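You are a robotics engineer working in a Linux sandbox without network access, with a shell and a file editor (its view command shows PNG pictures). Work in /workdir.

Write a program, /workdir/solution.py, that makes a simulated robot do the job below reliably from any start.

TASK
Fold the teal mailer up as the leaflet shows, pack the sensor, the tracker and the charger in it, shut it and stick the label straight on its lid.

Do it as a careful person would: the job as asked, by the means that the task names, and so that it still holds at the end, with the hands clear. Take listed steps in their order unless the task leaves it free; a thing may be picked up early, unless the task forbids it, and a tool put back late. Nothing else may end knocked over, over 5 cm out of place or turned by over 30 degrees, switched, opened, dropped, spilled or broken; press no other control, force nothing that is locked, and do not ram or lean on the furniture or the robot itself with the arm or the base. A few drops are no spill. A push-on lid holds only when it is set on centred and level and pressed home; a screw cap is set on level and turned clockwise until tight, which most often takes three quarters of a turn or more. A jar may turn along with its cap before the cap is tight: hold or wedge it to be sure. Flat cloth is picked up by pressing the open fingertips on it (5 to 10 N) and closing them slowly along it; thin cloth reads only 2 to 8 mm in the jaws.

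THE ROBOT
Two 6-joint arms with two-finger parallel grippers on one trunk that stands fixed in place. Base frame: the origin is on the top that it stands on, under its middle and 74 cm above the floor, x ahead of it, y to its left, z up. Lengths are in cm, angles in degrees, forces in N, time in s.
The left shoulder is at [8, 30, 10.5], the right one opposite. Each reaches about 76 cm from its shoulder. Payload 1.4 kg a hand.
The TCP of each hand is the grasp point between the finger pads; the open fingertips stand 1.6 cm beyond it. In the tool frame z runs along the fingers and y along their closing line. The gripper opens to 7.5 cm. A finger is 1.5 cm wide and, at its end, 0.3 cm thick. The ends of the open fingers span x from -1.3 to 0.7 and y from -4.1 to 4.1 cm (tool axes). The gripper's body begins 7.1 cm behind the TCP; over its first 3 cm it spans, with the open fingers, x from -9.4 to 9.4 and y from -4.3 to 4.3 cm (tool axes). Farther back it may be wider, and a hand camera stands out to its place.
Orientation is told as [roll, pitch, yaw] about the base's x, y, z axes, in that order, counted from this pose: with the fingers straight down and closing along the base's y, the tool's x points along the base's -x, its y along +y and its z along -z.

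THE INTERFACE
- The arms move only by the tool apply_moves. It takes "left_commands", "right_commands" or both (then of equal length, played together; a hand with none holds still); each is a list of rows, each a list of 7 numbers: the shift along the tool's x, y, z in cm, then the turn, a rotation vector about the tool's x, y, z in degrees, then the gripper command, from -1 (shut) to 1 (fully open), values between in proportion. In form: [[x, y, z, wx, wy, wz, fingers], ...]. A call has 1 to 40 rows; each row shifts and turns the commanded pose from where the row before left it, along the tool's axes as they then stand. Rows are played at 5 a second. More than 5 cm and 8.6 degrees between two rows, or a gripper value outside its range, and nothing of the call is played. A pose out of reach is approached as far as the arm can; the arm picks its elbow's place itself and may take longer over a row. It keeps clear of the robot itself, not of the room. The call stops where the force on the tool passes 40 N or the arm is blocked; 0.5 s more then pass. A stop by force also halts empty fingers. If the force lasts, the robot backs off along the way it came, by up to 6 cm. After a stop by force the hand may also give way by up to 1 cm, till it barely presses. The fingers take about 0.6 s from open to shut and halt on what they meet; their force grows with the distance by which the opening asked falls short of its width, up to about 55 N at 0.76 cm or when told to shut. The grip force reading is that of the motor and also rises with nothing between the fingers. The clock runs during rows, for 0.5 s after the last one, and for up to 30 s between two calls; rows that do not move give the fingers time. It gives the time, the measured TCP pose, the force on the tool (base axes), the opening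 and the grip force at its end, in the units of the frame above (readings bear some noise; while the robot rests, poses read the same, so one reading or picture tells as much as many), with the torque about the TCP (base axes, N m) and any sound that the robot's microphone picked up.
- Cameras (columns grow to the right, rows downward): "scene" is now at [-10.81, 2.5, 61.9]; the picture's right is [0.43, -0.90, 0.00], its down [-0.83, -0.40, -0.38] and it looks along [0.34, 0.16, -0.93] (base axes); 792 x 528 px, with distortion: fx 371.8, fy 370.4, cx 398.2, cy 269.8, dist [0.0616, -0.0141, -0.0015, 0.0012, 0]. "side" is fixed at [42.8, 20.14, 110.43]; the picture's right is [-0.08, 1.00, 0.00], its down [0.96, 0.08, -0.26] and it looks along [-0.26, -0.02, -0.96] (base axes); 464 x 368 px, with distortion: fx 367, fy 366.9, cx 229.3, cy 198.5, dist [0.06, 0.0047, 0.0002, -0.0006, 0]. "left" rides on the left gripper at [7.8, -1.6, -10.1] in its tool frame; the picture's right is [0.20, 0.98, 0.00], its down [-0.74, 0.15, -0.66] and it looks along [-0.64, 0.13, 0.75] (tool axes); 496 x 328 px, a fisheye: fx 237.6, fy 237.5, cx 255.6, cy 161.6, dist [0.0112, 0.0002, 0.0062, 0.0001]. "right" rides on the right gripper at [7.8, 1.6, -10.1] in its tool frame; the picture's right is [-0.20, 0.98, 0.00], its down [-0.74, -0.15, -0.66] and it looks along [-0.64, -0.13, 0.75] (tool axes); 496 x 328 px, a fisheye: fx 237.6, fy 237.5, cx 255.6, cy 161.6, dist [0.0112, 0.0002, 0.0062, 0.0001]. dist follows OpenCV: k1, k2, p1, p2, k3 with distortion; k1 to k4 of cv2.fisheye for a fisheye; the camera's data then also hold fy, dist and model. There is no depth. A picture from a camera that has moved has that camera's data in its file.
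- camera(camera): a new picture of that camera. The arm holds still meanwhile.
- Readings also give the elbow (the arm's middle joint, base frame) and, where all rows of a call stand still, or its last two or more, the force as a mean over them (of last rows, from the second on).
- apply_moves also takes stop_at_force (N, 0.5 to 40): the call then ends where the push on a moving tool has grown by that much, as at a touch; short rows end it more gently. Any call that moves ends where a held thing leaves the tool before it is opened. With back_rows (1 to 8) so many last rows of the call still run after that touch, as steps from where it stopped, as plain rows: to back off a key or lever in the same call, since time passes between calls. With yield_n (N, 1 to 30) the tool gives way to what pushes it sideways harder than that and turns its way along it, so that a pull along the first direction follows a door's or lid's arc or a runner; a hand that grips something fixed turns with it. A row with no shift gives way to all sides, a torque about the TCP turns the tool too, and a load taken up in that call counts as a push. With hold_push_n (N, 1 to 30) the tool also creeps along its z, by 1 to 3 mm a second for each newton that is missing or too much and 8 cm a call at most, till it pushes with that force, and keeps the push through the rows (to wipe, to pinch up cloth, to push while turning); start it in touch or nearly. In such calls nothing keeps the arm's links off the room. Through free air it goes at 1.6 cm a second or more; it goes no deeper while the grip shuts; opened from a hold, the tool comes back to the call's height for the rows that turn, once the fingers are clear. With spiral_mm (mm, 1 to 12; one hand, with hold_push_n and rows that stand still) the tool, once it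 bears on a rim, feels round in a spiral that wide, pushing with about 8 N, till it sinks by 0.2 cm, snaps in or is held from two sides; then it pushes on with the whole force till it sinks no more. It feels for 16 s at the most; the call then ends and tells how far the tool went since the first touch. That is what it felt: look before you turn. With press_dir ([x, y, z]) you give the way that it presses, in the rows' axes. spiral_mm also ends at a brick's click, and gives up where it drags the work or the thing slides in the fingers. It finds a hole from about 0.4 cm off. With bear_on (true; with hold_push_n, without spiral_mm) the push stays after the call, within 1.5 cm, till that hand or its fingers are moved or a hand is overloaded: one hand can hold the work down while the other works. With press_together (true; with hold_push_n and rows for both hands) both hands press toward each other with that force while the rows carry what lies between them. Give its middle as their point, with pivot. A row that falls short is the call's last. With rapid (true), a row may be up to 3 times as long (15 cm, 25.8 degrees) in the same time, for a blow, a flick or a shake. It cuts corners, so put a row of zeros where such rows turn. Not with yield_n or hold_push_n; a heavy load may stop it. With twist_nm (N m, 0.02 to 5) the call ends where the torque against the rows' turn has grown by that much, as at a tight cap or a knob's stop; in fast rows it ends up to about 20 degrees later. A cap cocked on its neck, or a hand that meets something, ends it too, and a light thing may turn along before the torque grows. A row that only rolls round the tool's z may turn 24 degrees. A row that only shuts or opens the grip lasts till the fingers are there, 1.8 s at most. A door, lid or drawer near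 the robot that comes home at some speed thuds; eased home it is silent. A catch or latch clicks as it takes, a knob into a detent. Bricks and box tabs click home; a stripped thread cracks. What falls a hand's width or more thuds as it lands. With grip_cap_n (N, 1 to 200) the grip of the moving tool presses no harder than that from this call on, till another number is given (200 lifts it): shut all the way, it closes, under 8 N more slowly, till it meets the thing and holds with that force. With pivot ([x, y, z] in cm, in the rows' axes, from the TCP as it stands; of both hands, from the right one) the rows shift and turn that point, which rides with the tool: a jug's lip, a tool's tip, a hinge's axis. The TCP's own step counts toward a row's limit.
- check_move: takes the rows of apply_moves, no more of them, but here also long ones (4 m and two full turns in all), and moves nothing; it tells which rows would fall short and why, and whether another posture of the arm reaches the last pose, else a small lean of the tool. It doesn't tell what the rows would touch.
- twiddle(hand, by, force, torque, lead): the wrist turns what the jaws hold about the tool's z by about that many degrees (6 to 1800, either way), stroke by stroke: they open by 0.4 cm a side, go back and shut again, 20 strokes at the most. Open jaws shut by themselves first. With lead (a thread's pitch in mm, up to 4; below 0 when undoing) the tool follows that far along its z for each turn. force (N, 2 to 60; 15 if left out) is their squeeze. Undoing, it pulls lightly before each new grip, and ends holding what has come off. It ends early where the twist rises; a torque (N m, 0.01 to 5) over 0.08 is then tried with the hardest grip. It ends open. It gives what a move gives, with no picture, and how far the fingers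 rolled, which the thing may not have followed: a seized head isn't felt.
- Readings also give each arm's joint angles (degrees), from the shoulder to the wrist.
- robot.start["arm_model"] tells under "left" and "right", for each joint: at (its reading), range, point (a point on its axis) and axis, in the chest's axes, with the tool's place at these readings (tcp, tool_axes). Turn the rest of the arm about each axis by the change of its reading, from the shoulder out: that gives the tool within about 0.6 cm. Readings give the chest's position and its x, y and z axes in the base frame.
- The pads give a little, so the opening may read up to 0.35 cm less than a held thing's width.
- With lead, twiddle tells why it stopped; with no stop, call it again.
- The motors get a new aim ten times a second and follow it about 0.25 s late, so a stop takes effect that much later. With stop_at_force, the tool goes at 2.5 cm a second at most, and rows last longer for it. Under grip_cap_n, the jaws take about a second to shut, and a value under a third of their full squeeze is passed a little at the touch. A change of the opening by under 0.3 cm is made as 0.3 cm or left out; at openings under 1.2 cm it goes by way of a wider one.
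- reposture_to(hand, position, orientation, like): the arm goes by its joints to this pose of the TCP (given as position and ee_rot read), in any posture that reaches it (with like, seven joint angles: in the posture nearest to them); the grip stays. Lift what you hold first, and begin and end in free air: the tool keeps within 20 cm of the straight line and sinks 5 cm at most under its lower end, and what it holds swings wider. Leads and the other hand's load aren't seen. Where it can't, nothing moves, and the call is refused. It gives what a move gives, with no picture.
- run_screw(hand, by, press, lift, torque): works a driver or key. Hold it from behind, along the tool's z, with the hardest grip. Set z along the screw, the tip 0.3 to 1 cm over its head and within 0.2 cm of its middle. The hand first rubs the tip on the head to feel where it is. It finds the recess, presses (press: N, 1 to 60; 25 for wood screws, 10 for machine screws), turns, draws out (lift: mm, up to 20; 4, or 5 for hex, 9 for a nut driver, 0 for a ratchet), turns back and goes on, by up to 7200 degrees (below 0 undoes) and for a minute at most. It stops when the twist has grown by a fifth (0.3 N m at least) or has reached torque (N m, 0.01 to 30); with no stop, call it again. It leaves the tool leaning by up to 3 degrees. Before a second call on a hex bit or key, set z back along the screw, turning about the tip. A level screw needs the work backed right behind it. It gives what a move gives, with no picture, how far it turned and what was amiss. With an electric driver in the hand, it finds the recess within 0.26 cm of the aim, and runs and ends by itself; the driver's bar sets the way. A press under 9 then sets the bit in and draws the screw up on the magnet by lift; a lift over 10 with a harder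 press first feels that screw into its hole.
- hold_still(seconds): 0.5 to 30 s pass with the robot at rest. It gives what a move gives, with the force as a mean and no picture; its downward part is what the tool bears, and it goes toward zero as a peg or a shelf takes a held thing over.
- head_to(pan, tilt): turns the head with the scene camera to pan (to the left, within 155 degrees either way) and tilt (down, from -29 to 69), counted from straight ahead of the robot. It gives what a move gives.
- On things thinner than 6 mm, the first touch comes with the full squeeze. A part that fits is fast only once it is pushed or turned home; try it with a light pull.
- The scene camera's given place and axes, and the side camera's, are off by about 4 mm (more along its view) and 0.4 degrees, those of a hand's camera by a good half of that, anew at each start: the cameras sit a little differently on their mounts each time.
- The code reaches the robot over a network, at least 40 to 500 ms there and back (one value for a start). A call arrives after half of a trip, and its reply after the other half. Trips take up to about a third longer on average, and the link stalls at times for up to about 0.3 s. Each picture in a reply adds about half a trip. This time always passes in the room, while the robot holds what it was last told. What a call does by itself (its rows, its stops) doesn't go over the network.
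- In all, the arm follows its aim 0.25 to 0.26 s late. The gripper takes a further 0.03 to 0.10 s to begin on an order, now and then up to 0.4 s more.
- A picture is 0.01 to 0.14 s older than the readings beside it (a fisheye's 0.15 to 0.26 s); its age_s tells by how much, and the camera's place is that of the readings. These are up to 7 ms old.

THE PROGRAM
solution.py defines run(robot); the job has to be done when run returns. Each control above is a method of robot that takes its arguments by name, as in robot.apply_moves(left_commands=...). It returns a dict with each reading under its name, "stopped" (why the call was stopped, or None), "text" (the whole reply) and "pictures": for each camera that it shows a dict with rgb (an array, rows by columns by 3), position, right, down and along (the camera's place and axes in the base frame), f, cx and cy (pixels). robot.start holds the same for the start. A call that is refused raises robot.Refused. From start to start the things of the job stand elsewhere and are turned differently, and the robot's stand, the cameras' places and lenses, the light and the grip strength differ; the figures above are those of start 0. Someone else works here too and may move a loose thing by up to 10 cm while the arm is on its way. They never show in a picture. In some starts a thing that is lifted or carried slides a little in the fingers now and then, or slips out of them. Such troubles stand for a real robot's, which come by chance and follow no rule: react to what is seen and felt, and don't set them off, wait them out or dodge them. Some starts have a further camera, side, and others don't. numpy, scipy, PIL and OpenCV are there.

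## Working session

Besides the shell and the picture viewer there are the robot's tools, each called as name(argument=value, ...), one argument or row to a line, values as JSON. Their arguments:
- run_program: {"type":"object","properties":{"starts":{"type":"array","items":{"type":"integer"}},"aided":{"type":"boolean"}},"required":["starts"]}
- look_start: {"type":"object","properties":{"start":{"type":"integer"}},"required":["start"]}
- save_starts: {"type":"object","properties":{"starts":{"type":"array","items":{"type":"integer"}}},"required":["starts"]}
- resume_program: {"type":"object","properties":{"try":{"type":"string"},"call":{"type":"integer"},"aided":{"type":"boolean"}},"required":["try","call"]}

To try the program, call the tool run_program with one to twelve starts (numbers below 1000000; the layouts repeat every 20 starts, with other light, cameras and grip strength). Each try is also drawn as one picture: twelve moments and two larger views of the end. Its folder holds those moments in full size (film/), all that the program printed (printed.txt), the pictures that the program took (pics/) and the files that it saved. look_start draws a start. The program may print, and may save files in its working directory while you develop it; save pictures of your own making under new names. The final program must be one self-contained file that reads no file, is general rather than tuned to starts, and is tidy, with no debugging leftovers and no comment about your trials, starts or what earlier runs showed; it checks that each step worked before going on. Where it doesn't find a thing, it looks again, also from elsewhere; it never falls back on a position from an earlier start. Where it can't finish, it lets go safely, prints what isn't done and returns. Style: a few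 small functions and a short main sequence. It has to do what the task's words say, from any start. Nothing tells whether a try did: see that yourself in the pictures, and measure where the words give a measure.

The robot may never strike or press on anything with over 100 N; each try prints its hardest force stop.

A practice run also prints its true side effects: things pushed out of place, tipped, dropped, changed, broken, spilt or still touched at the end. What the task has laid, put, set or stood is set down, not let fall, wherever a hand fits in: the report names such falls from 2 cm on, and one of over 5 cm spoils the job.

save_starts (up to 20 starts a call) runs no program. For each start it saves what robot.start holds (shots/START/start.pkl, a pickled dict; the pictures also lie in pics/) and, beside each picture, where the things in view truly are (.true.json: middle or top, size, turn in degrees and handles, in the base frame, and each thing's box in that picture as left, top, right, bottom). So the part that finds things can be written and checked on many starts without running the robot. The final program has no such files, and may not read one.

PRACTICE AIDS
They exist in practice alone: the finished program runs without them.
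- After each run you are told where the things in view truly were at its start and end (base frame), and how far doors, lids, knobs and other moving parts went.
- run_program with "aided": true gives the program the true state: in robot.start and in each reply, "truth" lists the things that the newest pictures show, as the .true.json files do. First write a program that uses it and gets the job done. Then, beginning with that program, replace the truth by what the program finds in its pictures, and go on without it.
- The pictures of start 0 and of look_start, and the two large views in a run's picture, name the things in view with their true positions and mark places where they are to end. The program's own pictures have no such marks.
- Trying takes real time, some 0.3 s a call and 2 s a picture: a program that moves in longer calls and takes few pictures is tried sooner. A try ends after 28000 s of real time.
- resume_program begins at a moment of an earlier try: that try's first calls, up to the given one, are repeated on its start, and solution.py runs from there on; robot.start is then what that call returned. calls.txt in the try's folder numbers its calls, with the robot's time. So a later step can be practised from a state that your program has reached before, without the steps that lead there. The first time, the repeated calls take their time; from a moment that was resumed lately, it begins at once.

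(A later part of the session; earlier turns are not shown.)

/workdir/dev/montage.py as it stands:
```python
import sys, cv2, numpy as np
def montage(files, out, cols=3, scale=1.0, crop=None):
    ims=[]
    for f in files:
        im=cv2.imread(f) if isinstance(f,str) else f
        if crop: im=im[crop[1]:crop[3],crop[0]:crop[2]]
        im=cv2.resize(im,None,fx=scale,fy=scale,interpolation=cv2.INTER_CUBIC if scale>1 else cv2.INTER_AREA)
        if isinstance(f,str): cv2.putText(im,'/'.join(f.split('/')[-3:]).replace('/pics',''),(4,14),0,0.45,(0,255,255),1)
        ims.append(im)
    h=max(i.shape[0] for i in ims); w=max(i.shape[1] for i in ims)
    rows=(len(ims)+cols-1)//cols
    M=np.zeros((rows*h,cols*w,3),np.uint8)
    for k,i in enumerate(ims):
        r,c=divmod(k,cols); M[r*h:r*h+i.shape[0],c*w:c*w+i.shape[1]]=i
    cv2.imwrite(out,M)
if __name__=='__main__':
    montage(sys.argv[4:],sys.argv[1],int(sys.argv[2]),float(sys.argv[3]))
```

run_program(
  starts=[0],
  aided=true,
)

```text
start 0: the program ran to its end; ended at 12 s after 7 calls; force stops 0; side effects: none; picture: runs/002_start0/film.png
truly, at the start (base frame, cm): teal mailer middle [22.6, 16.8, 0.2], turned 100.0 degrees; sensor middle [25.2, -16.8, 0.9], turned 68.0 degrees; teal mailer inside top [22.2, 16.7, 0.3], turned 100.0 degrees; tracker middle [16.4, -14.7, 0.9], turned 64.0 degrees; charger middle [8.1, -13.4, 0.9], turned 76.0 degrees; label middle [14.0, 58.0, 7.5], turned 71.0 degrees; teal mailer right front ear middle [29.2, 30.0, 0.2], turned to -0.0 degrees (shut 90.0, open 0.0); teal mailer front wall middle [31.3, 18.2, 0.2], turned to 0.0 degrees (shut 90.0, open 0.0); teal mailer right outer wall middle [20.5, 29.6, 0.2], turned to -0.0 degrees (shut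 90.0, open 0.0); teal mailer right wall top middle [19.9, 33.0, 0.2], turned to 0.0 degrees (shut 90.0, open 0.0); teal mailer right inner wall middle [19.3, 36.4, 0.2], turned to 0.0 degrees (shut 90.0, open 0.0); teal mailer left front ear middle [33.2, 6.4, 0.2], turned to -0.0 degrees (shut 90.0, open 0.0); teal mailer right back ear middle [12.1, 27.1, 0.2], turned to 0.0 degrees (shut 90.0, open 0.0); teal mailer back wall middle [13.9, 15.3, 0.2], turned to -0.0 degrees (shut 90.0, open 0.0); teal mailer left outer wall middle [24.8, 3.9, 0.2], turned to -0.0 degrees (shut 90.0, open 0.0); teal mailer left inner wall middle [26.0, -2.9, 0.2], turned to 0.0 degrees (shut 90.0, open 0.0)
truly, at the end (base frame, cm): teal mailer middle [22.6, 16.8, 0.2], turned 100.0 degrees; sensor middle [25.2, -16.8, 0.9], turned 68.0 degrees; teal mailer inside top [22.2, 16.7, 0.3], turned 100.0 degrees; tracker middle [16.4, -14.7, 0.9], turned 64.0 degrees; charger middle [8.1, -13.4, 0.9], turned 76.0 degrees; label middle [14.0, 58.0, 7.5], turned 71.0 degrees; teal mailer right front ear middle [29.2, 30.0, 0.2], turned to -0.0 degrees (shut 90.0, open 0.0); teal mailer front wall middle [31.3, 18.2, 0.2], turned to 0.0 degrees (shut 90.0, open 0.0); teal mailer right outer wall middle [20.5, 29.6, 0.2], turned to -0.0 degrees (shut 90.0, open 0.0); teal mailer right wall top middle [19.9, 33.0, 0.2], turned to 0.0 degrees (shut 90.0, open 0.0); teal mailer right inner wall middle [19.3, 36.4, 0.2], turned to 0.0 degrees (shut 90.0, open 0.0); teal mailer left front ear middle [33.2, 6.4, 0.2], turned to -0.0 degrees (shut 90.0, open 0.0); teal mailer right back ear middle [12.1, 27.1, 0.2], turned to 0.0 degrees (shut 90.0, open 0.0); teal mailer back wall middle [13.9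, 15.3, 0.2], turned to -0.0 degrees (shut 90.0, open 0.0); teal mailer left outer wall middle [24.8, 3.9, 0.2], turned to -0.0 degrees (shut 90.0, open 0.0); teal mailer left inner wall middle [26.0, -2.9, 0.2], turned to 0.0 degrees (shut 90.0, open 0.0)
truly, parts that move: teal mailer right front ear turns from 90 (shut) to 0 (open) degrees: -0 at the start, -0 to -0 on the way, -0 at the end; teal mailer front wall turns from 90 (shut) to 0 (open) degrees: 0 at the start, 0 to 0 on the way, 0 at the end; teal mailer right outer wall turns from 90 (shut) to 0 (open) degrees: -0 at the start, -0 to -0 on the way, -0 at the end; teal mailer right wall top turns from 90 (shut) to 0 (open) degrees: 0 at the start, 0 to 0 on the way, 0 at the end; teal mailer right inner wall turns from 90 (shut) to 0 (open) degrees: 0 at the start, 0 to 0 on the way, 0 at the end; teal mailer left front ear turns from 90 (shut) to 0 (open) degrees: -0 at the start, -0 to -0 on the way, -0 at the end; teal mailer right back ear turns from 90 (shut) to 0 (open) degrees: 0 at the start, 0 to 0 on the way, 0 at the end; teal mailer back wall turns from 90 (shut) to 0 (open) degrees: -0 at the start, -0 to -0 on the way, -0 at the end
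[7.0, 4.5, 1.8], 'yaw': 68.0, 'tilt': 0, 'foot_top_z': [0.0, 1.8]}, {'name': 'teal mailer inside', 'top': [22.2, 16.7, 0.3], 'size': [15.2, 8.6], 'yaw': 100.0}, {'name': 'tracker', 'centre': [16.4, -14.7, 0.9], 'size': [6.2, 4.0, 1.7], 'yaw': 64.0, 'tilt': 0, 'foot_top_z': [0.0, 1.7]}, {'name': 'charger', 'centre': [8.1, -13.4, 0.9], 'size': [6.6, 4.4, 1.8], 'yaw': 76.0, 'tilt': 0, 'foot_top_z': [0.0, 1.8]}, {'name': 'label', 'centre': [14.0, 58.0, 7.5], 'size': [6.0, 8.5, 0.0], 'yaw': 71.0, 'tilt': 0, 'foot_top_z': [7.4, 7.6]}, {'name': 'teal mailer right front ear', 'centre': [29.2, 30.0, 0.2], 'handles': [[28.5, 31.9, 0.2]], 'moves': 'turns', 'axis': [0.99, 0.17, 0.0], 'pivot': [29.8, 27.6, 0.2], 'now': -0.0, 'shut_open': [90.0, 0.0]}, {'name': 'teal mailer front wall', 'centre': [31.3, 18.2, 0.2], 'moves': 'turns', 'axis': [0.17, -0.99, 0.0], 'pivot': [28.2, 17.7, 0.2], 'now': 0.0, 'shut_open': [90.0, 0.0]}, {'name': 'teal mailer right outer wall', 'centre': [20.5, 29.6, 0.2], 'moves': 'turns', 'axis': [0.99, 0.17, 0.0], 'pivot': [21.0, 26.4, 0.2], 'now': -0.0, 'shut_open': [90.0, 0.0]}, {'name': 'teal mailer right wall top', 'centre': [19.9, 33.0, 0.2], 'moves': 'turns', 'axis': [0.99, 0.17, 0.0], 'pivot': [20.0, 32.7, 0.2], 'now': 0.0, 'shut_open': [90.0, 0.0]}, {'name': 'teal mailer right inner wall', 'centre': [19.3, 36.4, 0.2], 'handles': [[18.9, 38.7, 0.2]], 'moves': 'turns', 'axis': [0.99, 0.17, 0.0], 'pivot': [19.8, 33.3, 0.2], 'now': 0.0, 'shut_open': [90.0, 0.0]}, {'name': 'teal mailer left front ear', 'centre': [33.2, 6.4, 0.2], 'handles': [[33.1, 4.4, 0.2]], 'moves': 'turns', 'axis': [-0.99, -0.17, 0.0], 'pivot': [33.0, 8.9, 0.2], 'now': -0.0, 'shut_open': [90.0, 0.0]}, {'name': 'teal mailer right back ear', 'centre': [12.1, 27.1, 0.2], 'handles': [[12.2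, 29.1, 0.2]], 'moves': 'turns', 'axis': [0.99, 0.17, 0.0], 'pivot': [12.3, 24.6, 0.2], 'now': 0.0, 'shut_open': [90.0, 0.0]}, {'name': 'teal mailer back wall', 'centre': [13.9, 15.3, 0.2], 'moves': 'turns', 'axis': [-0.17, 0.99, 0.0], 'pivot': [17.1, 15.8, 0.2], 'now': -0.0, 'shut_open': [90.0, 0.0]}, {'name': 'teal mailer left outer wall', 'centre': [24.8, 3.9, 0.2], 'moves': 'turns', 'axis': [-0.99, -0.17, 0.0], 'pivot': [24.3, 7.1, 0.2], 'now': -0.0, 'shut_open': [90.0, 0.0]}, {'name': 'teal mailer left inner wall', 'centre': [26.0, -2.9, 0.2], 'handles': [[26.4, -5.2, 0.2]], 'moves': 'turns', 'axis': [-0.99, -0.17, 0.0], 'pivot': [25.4, 0.2, 0.2], 'now': 0.0, 'shut_open': [90.0, 0.0]}]
```

View /workdir/view/m2.png

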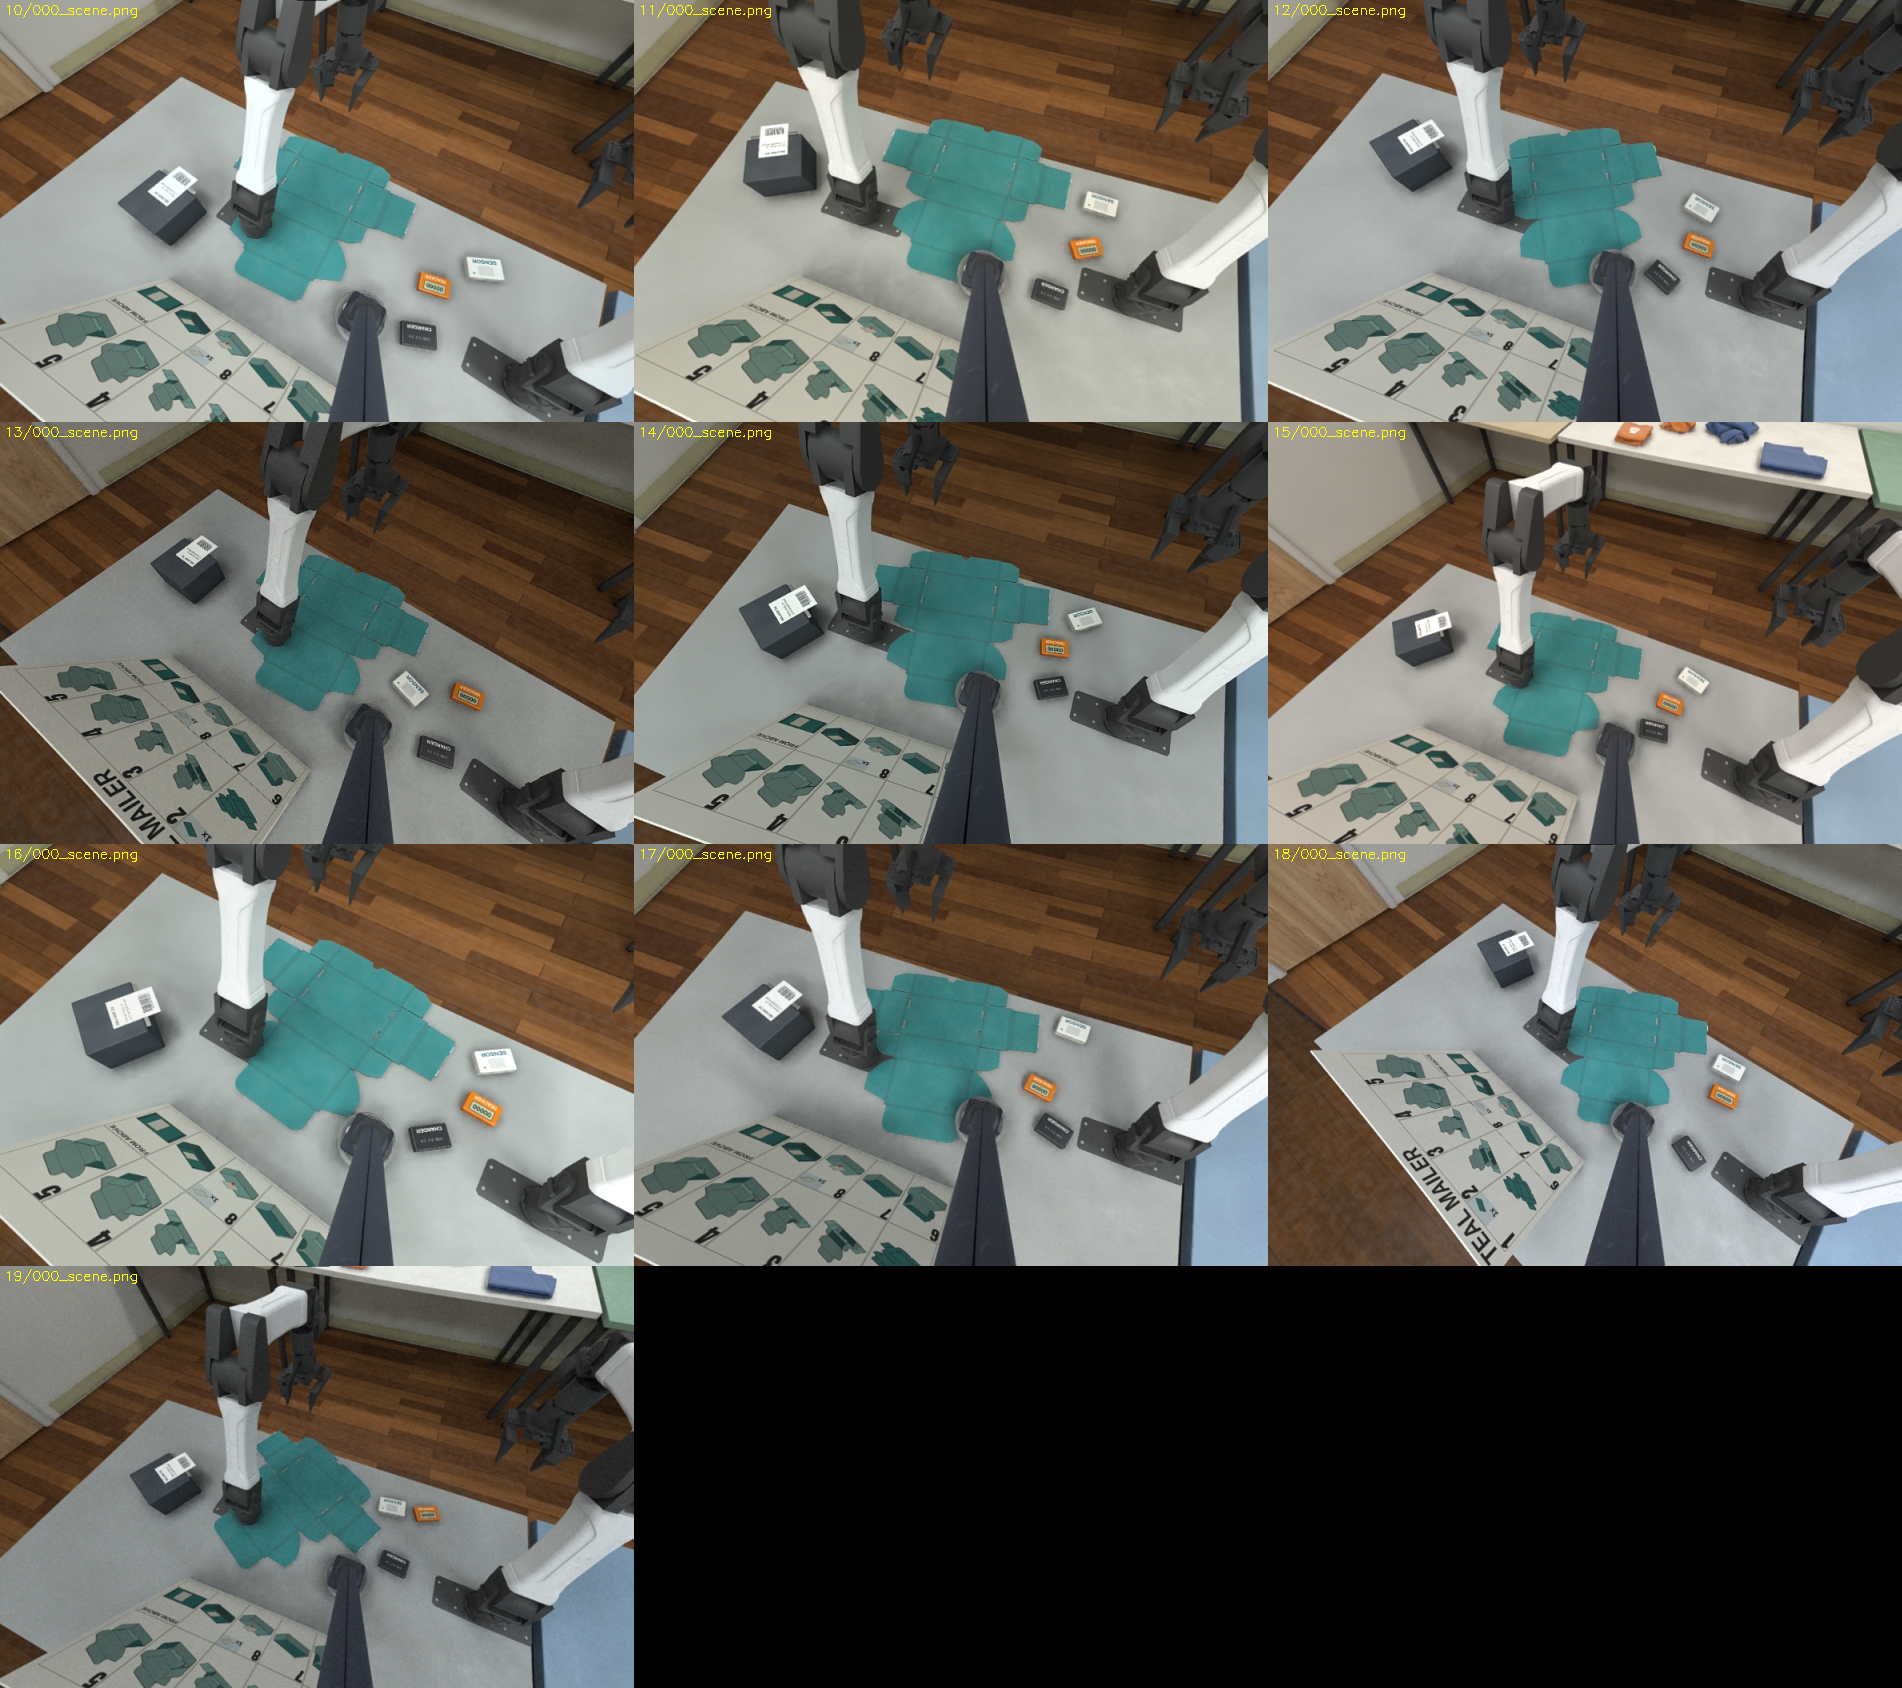

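```bash
cd /workdir; ls -R runs/002_start0 | head -60; head -c 2500 runs/002_start0/printed.txt; cat runs/002_start0/calls.txt; python3 dev/montage.py view/m1.png 2 1 $(ls runs/002_start0/pics/*scene.png | head -5 | tail -4)
```

```text
runs/002_start0:
calls.txt
film
film.png
pics
printed.txt
solution.py

runs/002_start0/film:
00_0s.png
01_0s.png
02_5s.png
03_5s.png
04_5s.png
05_12s.png
06_12s.png
07_12s.png
08_12s.png
09_12s.png
10_12s.png
11_12s.png

runs/002_start0/pics:
000_left.json
000_left.png
000_right.json
000_right.png
000_scene.json
000_scene.png
000_side.json
000_side.png
009_scene.json
009_scene.png
['Refused', 'start']
clock: 2.2
left_position: [39.81, 29.33, 11.3]
left_ee_rot: [-0.7, 0.5, 0.2]
left_ft_force: [-0.1, -0.3, -0.2]
left_torque: [-0.03, -0.02, 0.0]
left_gripper_width: 7.51
left_gripper_force: 0.0
left_joint angles: [0.7, 25.2, 0.0, 76.6, 78.7, 89.3, 0.9]
left_elbow: [19.19, 29.8, 34.41]
right_position: [39.85, -29.28, 12.17]
right_ee_rot: [0.8, 1.0, -0.5]
right_ft_force: [0.5, -0.7, -0.2]
right_torque: [-0.02, 0.02, -0.03]
right_gripper_width: 7.51
right_gripper_force: 0.0
right_joint angles: [0.6, 25.8, 0.0, 73.8, 81.4, 89.1, 1.1]
right_elbow: [19.5, -29.82, 34.3]
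chest position: [0.01, -0.01, 10.5]
chest axes: [[1.0, 0.0, 0.0], [0.0, 1.0, 0.0], [0.0, 0.0, 1.0]]
head pan, tilt: [120.1, 45.0]
[]
clock: 3.6
left_position: [39.81, 29.33, 11.3]
left_ee_rot: [-0.7, 0.5, 0.2]
left_ft_force: [-0.5, 0.5, 0.0]
left_torque: [0.01, 0.0, 0.0]
left_gripper_width: 7.51
left_gripper_force: 0.1
left_joint angles: [0.7, 25.2, 0.0, 76.6, 78.7, 89.3, 0.9]
left_elbow: [19.19, 29.8, 34.41]
right_position: [39.85, -29.28, 12.17]
right_ee_rot: [0.8, 1.0, -0.5]
right_ft_force: [-0.3, -0.3, 0.5]
right_torque: [-0.01, -0.01, -0.01]
right_gripper_width: 7.51
right_gripper_force: 0.0
right_joint angles: [0.6, 25.8, 0.0, 73.8, 81.4, 89.1, 1.1]
right_elbow: [19.5, -29.82, 34.3]
chest position: [0.01, -0.01, 10.5]
chest axes: [[1.0, 0.0, 0.0], [0.0, 1.0, 0.0], [0.0, 0.0, 1.0]]
head pan, tilt: [149.9, 49.9]
[]
clock: 5.3
left_position: [39.81, 29.33, 11.3]
left_ee_rot: [-0.7, 0.5, 0.2]
left_ft_force: [0.5, -0.5, -0.3]
left_torque: [0.0, 0.0, 0.01]
left_gripper_width: 7.51
left_gripper_force: 0.1
left_joint angles: [0.7, 25.2, 0.0, 76.6, 78.7, 89.3, 0.9]
left_elbow: [19.19, 29.8, 34.41]
right_position: [39.85, -29.28, 12.16]
right_ee_rot: [0.8, 1.0, -0.5]
right_ft_force: [0.1, 0.5, 0.1]
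right_torque: [-0.04, -0.02, -0.01]
right_gripper_width: 7.51
right_gripper_force: 0.1
right_joint angles: [0.6, 25.8, 0.0, 73.8, 81.4, 89.1, 1.1]
right_elbow: [19.5, -29.82, 34.3]
chest position: [0.01, -0.01, 10.5]
chest axes: [[1.0, 0.0, 0.0], [0.0, 1.0, 0.0], [0.0, 0.0, 1.0]]
head pan, tilt: [100.1, 60.0]
[]
clock: 7.6
left_position: [39.81, 29.33, 11.3]
left_ee_rot: [-0.7, 0.5, 0.2]
left_ft_force: [0.8, -0.3, 0.5]
left_torque: [0.0, 0.0, 0.0]
left_gripper_width: 7.51
left_gripper_force: 0.1
left_joint angles: [0.7, 25.2, 0.0, 76.6, 78.7, 89.3, 0.9]
left_elbow: [19.19, 29.8, 34.41]
right_position: [39.85, -29.28, 12.17]
right_ee_rot: [0.8, 1.0, -0.5]
right_ft_force: [-0.3, -0.7, 0.2]1 2.2 s head_to
2 3.6 s head_to
3 5.3 s head_to
4 7.6 s head_to
5 9.4 s head_to
6 11.7 s head_to
7 11.7 s camera
```

View /workdir/view/m1.png

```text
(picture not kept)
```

```bash
cd /workdir; cat > solution.py <<'E'
import numpy as np
def run(robot):
    for pan,tilt in [(120,60),(150,55),(100,69),(0,69)]:
        r=robot.head_to(pan=pan,tilt=tilt)
        r=robot.camera(camera='scene')
    r=robot.apply_moves(left_commands=[[0,0,-2,0,0,0,1]]*3)
    print(r['text'][-600:]); print(list(r['pictures']), list(r))
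E
```

```text
(no output)
```

run_program(
  starts=[11],
)

```text
start 11: the program ran to its end; ended at 9 s after 9 calls; force stops 0; side effects: none; picture: runs/003_start11/film.png
truly, at the start (base frame, cm): teal mailer middle [25.8, 9.1, 0.2], turned 92.0 degrees; sensor middle [24.7, -21.1, 0.9], turned 88.0 degrees; teal mailer inside top [25.4, 9.1, 0.3], turned 92.0 degrees; tracker middle [13.4, -19.8, 0.9], turned 118.0 degrees; charger middle [1.3, -14.4, 0.9], turned 87.0 degrees; label middle [13.2, 53.2, 7.5], turned 119.0 degrees; teal mailer right front ear middle [34.1, 21.3, 0.2], turned to -0.0 degrees (shut 90.0, open 0.0); teal mailer right inner wall middle [25.3, 29.0, 0.2], turned to 0.0 degrees (shut 90.0, open 0.0); teal mailer right wall top middle [25.4, 25.6, 0.2], turned to 0.0 degrees (shut 90.0, open 0.0); teal mailer right outer wall middle [25.5, 22.1, 0.2], turned to -0.0 degrees (shut 90.0, open 0.0); teal mailer front wall middle [34.6, 9.3, 0.2], turned to -0.0 degrees (shut 90.0, open 0.0); teal mailer left inner wall middle [26.4, -10.8, 0.2], turned to 0.0 degrees (shut 90.0, open 0.0); teal mailer right back ear middle [16.8, 20.8, 0.2], turned to 0.0 degrees (shut 90.0, open 0.0); teal mailer left wall top middle [26.3, -7.4, 0.2], turned to 0.0 degrees (shut 90.0, open 0.0); teal mailer left front ear middle [34.8, -2.6, 0.2], turned to -0.0 degrees (shut 90.0, open 0.0); teal mailer left outer wall middle [26.2, -3.9, 0.2], turned to -0.0 degrees (shut 90.0, open 0.0)
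truly, at the end (base frame, cm): teal mailer middle [25.8, 9.1, 0.2], turned 92.0 degrees; sensor middle [24.7, -21.1, 0.9], turned 88.0 degrees; teal mailer inside top [25.4, 9.1, 0.3], turned 92.0 degrees; tracker middle [13.4, -19.8, 0.9], turned 118.0 degrees; charger middle [1.3, -14.4, 0.9], turned 87.0 degrees; label middle [13.2, 53.2, 7.5], turned 119.0 degrees; teal mailer right front ear middle [34.1, 21.3, 0.2], turned to -0.0 degrees (shut 90.0, open 0.0); teal mailer right inner wall middle [25.3, 29.0, 0.2], turned to 0.0 degrees (shut 90.0, open 0.0); teal mailer right wall top middle [25.4, 25.6, 0.2], turned to 0.0 degrees (shut 90.0, open 0.0); teal mailer right outer wall middle [25.5, 22.1, 0.2], turned to -0.0 degrees (shut 90.0, open 0.0); teal mailer front wall middle [34.6, 9.3, 0.2], turned to -0.0 degrees (shut 90.0, open 0.0); teal mailer left inner wall middle [26.4, -10.8, 0.2], turned to 0.0 degrees (shut 90.0, open 0.0); teal mailer right back ear middle [16.8, 20.8, 0.2], turned to 0.0 degrees (shut 90.0, open 0.0); teal mailer left wall top middle [26.3, -7.4, 0.2], turned to 0.0 degrees (shut 90.0, open 0.0); teal mailer left front ear middle [34.8, -2.6, 0.2], turned to -0.0 degrees (shut 90.0, open 0.0); teal mailer left outer wall middle [26.2, -3.9, 0.2], turned to -0.0 degrees (shut 90.0, open 0.0)
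truly, parts that move: teal mailer right front ear turns from 90 (shut) to 0 (open) degrees: -0 at the start, -0 to -0 on the way, -0 at the end; teal mailer right inner wall turns from 90 (shut) to 0 (open) degrees: 0 at the start, 0 to 0 on the way, 0 at the end; teal mailer right wall top turns from 90 (shut) to 0 (open) degrees: 0 at the start, 0 to 0 on the way, 0 at the end; teal mailer right outer wall turns from 90 (shut) to 0 (open) degrees: -0 at the start, -0 to -0 on the way, -0 at the end; teal mailer front wall turns from 90 (shut) to 0 (open) degrees: -0 at the start, -0 to -0 on the way, -0 at the end; teal mailer left inner wall turns from 90 (shut) to 0 (open) degrees: 0 at the start, 0 to 0 on the way, 0 at the end; teal mailer right back ear turns from 90 (shut) to 0 (open) degrees: 0 at the start, 0 to 0 on the way, 0 at the end; teal mailer left wall top turns from 90 (shut) to 0 (open) degrees: 0 at the start, 0 to 0 on the way, 0 at the end
h, approached as far as the arm can: row 2 (row 2: joint 4 at its end (1 is at the shoulder); short by 0.8 cm and 0.0 degrees)
right_position: [39.82, -29.4, 12.12]
right_ee_rot: [0.9, 1.1, 1.2]
right_ft_force: [0.4, -0.1, -0.3]
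right_torque: [0.0, -0.01, 0.01]
right_gripper_width: 7.51
right_gripper_force: 0.0
right_joint angles: [0.6, 25.9, 0.0, 73.8, 81.5, 89.1, -0.6]
right_elbow: [19.49, -29.8, 34.3]
left joints allow a turn about the tool's z of: [120.0, -120.0]
chest position: [-0.0, -0.01, 10.49]
chest axes: [[1.0, 0.0, 0.0], [0.0, 1.0, 0.0], [0.0, 0.0, 1.0]]
head pan, tilt: [0.1, 68.7]
[] ['stopped', 'text', 'clock', 'left_position', 'left_ee_rot', 'left_ft_force', 'left_torque', 'left_gripper_width', 'left_gripper_force', 'left_joint angles', 'left_elbow', 'left hand out of reach, approached as far as the arm can', 'right_position', 'right_ee_rot', 'right_ft_force', 'right_torque', 'right_gripper_width', 'right_gripper_force', 'right_joint angles', 'right_elbow', "left joints allow a turn about the tool's z of", 'chest position', 'chest axes', 'head pan, tilt', 'pictures']
```

```bash
cd /workdir; ls runs/003_start11/pics; python3 dev/montage.py view/m1.png 2 1.2 $(ls runs/003_start11/pics/*scene.png | tail -4)
```

```text
000_left.json
000_left.png
000_right.json
000_right.png
000_scene.json
000_scene.png
000_side.json
000_side.png
002_scene.json
002_scene.png
004_scene.json
004_scene.png
006_scene.json
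006_scene.png
008_scene.json
008_scene.png
```

View /workdir/view/m1.png

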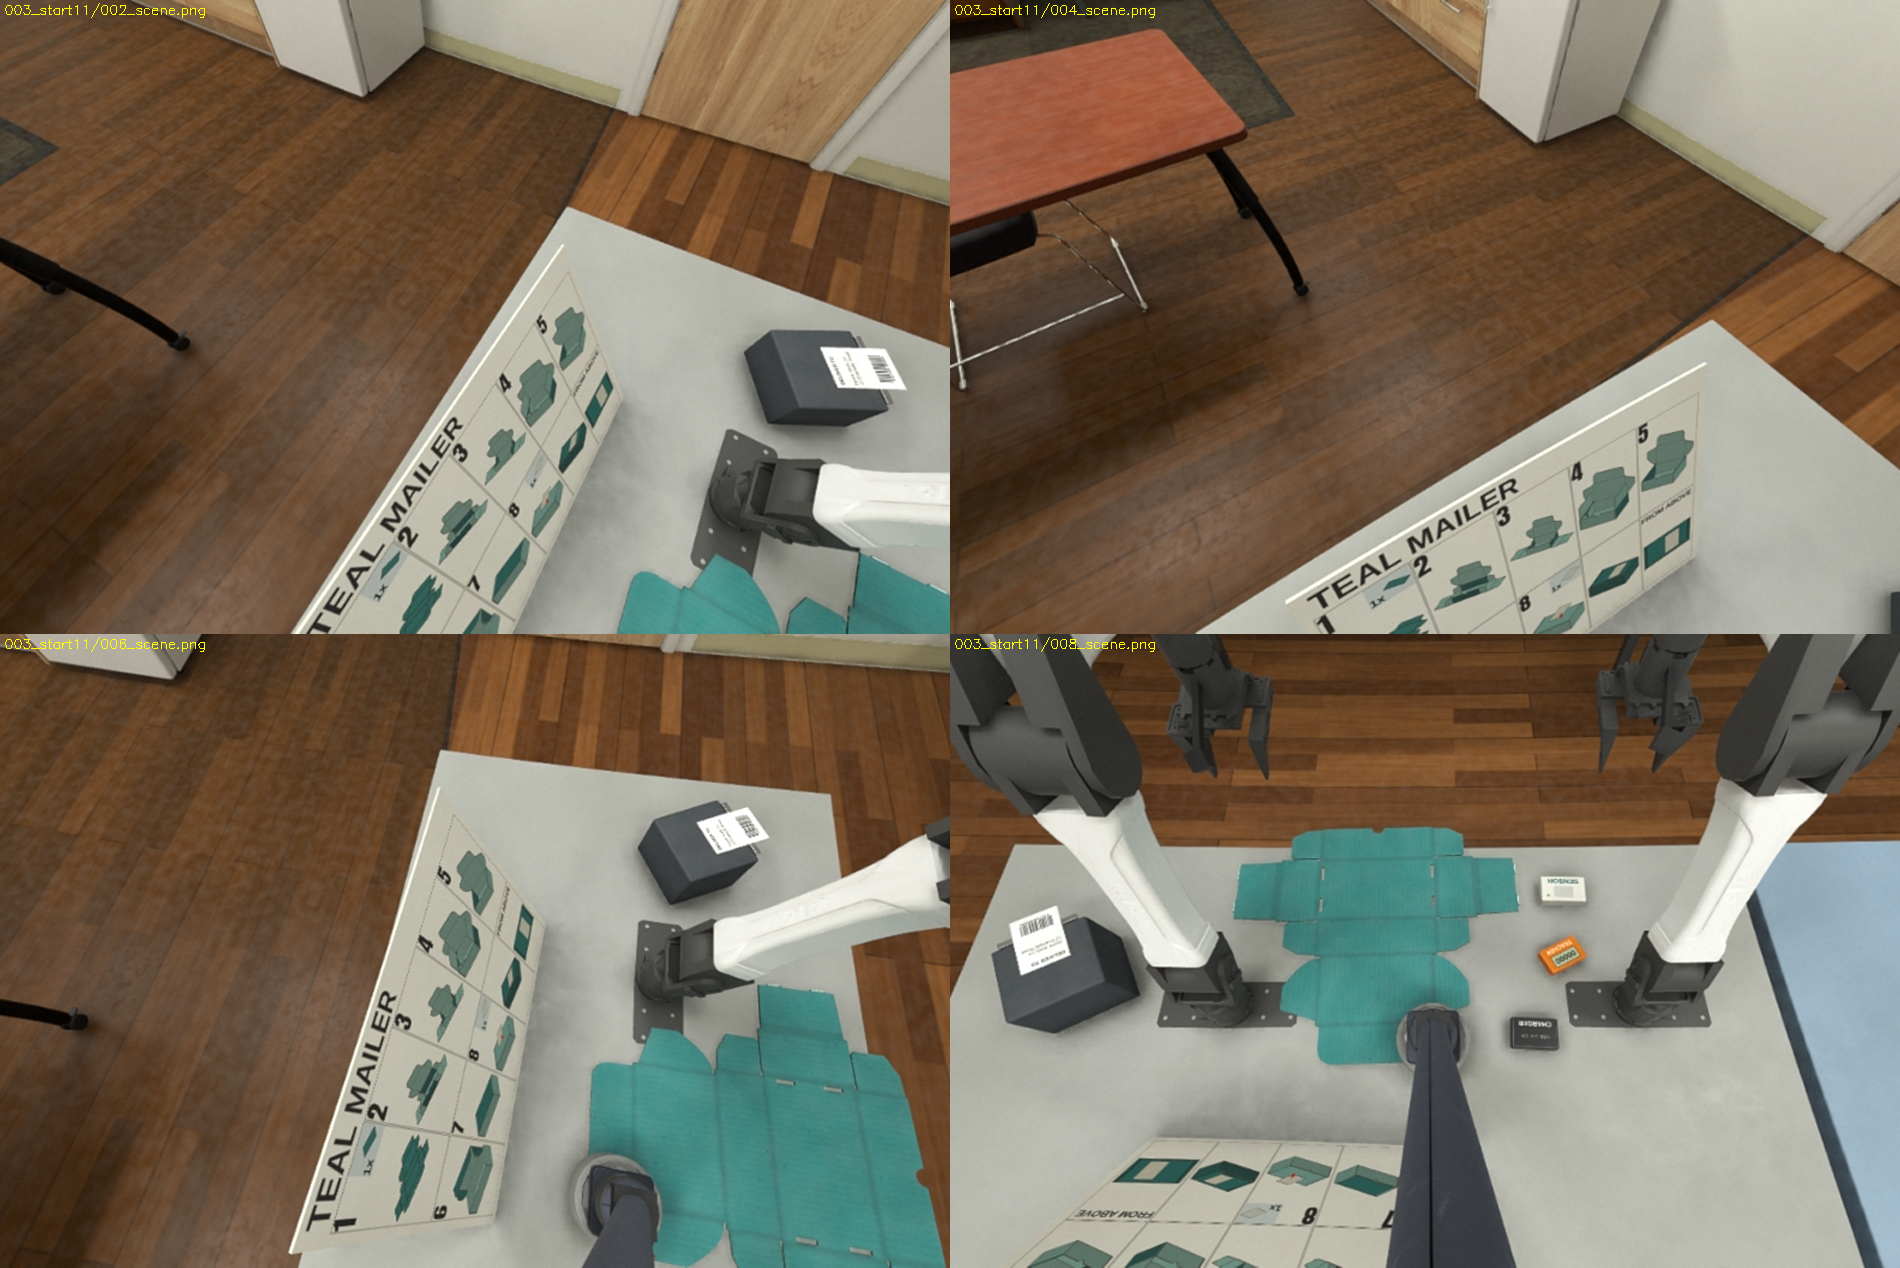

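```bash
cd /workdir; cat > dev/geo.py <<'E'
import json, pickle, numpy as np, cv2
from scipy.spatial.transform import Rotation as Rot
def load(png):
    d=json.load(open(png[:-4]+'.json'))
    for k in ('position','right','down','along','dist'): d[k]=np.array(d[k],float)
    d['rgb']=cv2.imread(png)[:,:,::-1].copy()
    return d
def project(pic,P):
    P=np.asarray(P,float)-pic['position']
    x,y,z=P@pic['right'],P@pic['down'],P@pic['along']
    k=pic['dist']
    if pic['model']=='fisheye':
        r=np.hypot(x,y)+1e-12; t=np.arctan2(r,z)
        s=t*(1+k[0]*t**2+k[1]*t**4+k[2]*t**6+k[3]*t**8)/r
        u,v=x*s,y*s
    else:
        z=np.maximum(z,1e-3); x,y=x/z,y/z; r2=np.minimum(x*x+y*y,2.5)
        s=1+k[0]*r2+k[1]*r2**2+k[4]*r2**3
        u=x*s+2*k[2]*x*y+k[3]*(r2+2*x*x); v=y*s+k[2]*(r2+2*y*y)+2*k[3]*x*y
    return np.stack([pic['f']*u+pic['cx'],pic['fy']*v+pic['cy']],-1)
def ray(pic,uv):
    uv=np.asarray(uv,float).reshape(-1,1,2)
    K=np.array([[pic['f'],0,pic['cx']],[0,pic['fy'],pic['cy']],[0,0,1]])
    if pic['model']=='fisheye': n=cv2.fisheye.undistortPoints(uv,K,pic['dist'][:4].reshape(4,1))
    else: n=cv2.undistortPoints(uv,K,pic['dist'])
    n=n.reshape(-1,2)
    d=n[:,:1]*pic['right']+n[:,1:]*pic['down']+pic['along']
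    return d/np.linalg.norm(d,axis=1,keepdims=True)
def onplane(pic,uv,z=0):
    d=ray(pic,uv); return pic['position']+d*((z-pic['position'][2])/d[:,2:])
def plane_view(pic,origin,eu,ev,nu,nv,interp=cv2.INTER_CUBIC):
    u,v=np.meshgrid(np.arange(nu),np.arange(nv))
    P=np.asarray(origin)+u[...,None]*np.asarray(eu)+v[...,None]*np.asarray(ev)
    m=project(pic,P).astype(np.float32)
    return cv2.remap(pic['rgb'],m[...,0],m[...,1],interp)
def truth(i):
    T={}
    for c in ['scene','side','left','right']:
        try:
            for t in json.load(open(f'/workdir/shots/{i}/pics/000_{c}.true.json'))['things']: T[t['name']]=t
        except FileNotFoundError: pass
    return T
E
python3 - <<'E'
import sys; sys.path.insert(0,'dev')
from geo import *
from scipy.optimize import least_squares
a=load('runs/003_start11/pics/006_scene.png'); b=load('runs/003_start11/pics/002_scene.png'); c=load('runs/003_start11/pics/004_scene.png')
def tri(obs):
    return least_squares(lambda P:np.concatenate([project(p,P)-uv for p,uv in obs]),[-25,30,20]).x
# bottom corners on table
BR=onplane(a,[(546/1.2,(927-634)/1.2)])[0]; BL=onplane(a,[(496/1.2,(1224-634)/1.2)])[0]
s=load('runs/003_start11/pics/000_side.png')
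print(BR,BL)
dTR=ray(a,[(440/1.2,(788-634)/1.2)])[0]; dTL=ray(a,[(290/1.2,(1252-634)/1.2)])[0]
def f(t):
    TR=a['position']+dTR*t[0]; TL=a['position']+dTL*t[1]
    return (TR-TL)-(BR-BL)
t=least_squares(f,[50,50]).x
TR=a['position']+dTR*t[0]; TL=a['position']+dTL*t[1]; print(TR,TL)
W,H=1400,1000
im=plane_view(a,TL,(TR-TL)/W,(BL-TL)/H,W,H)
cv2.imwrite('view/leaf.png',im[:,:,::-1])
E
```

```text
[-1.12360106e+01  3.63712810e+01  7.10542736e-15] [-12.79533178  -5.40163937   0.        ]
[-26.535378   37.1663399  26.6030271] [-28.26802584  -4.59932113  26.65665239]
```

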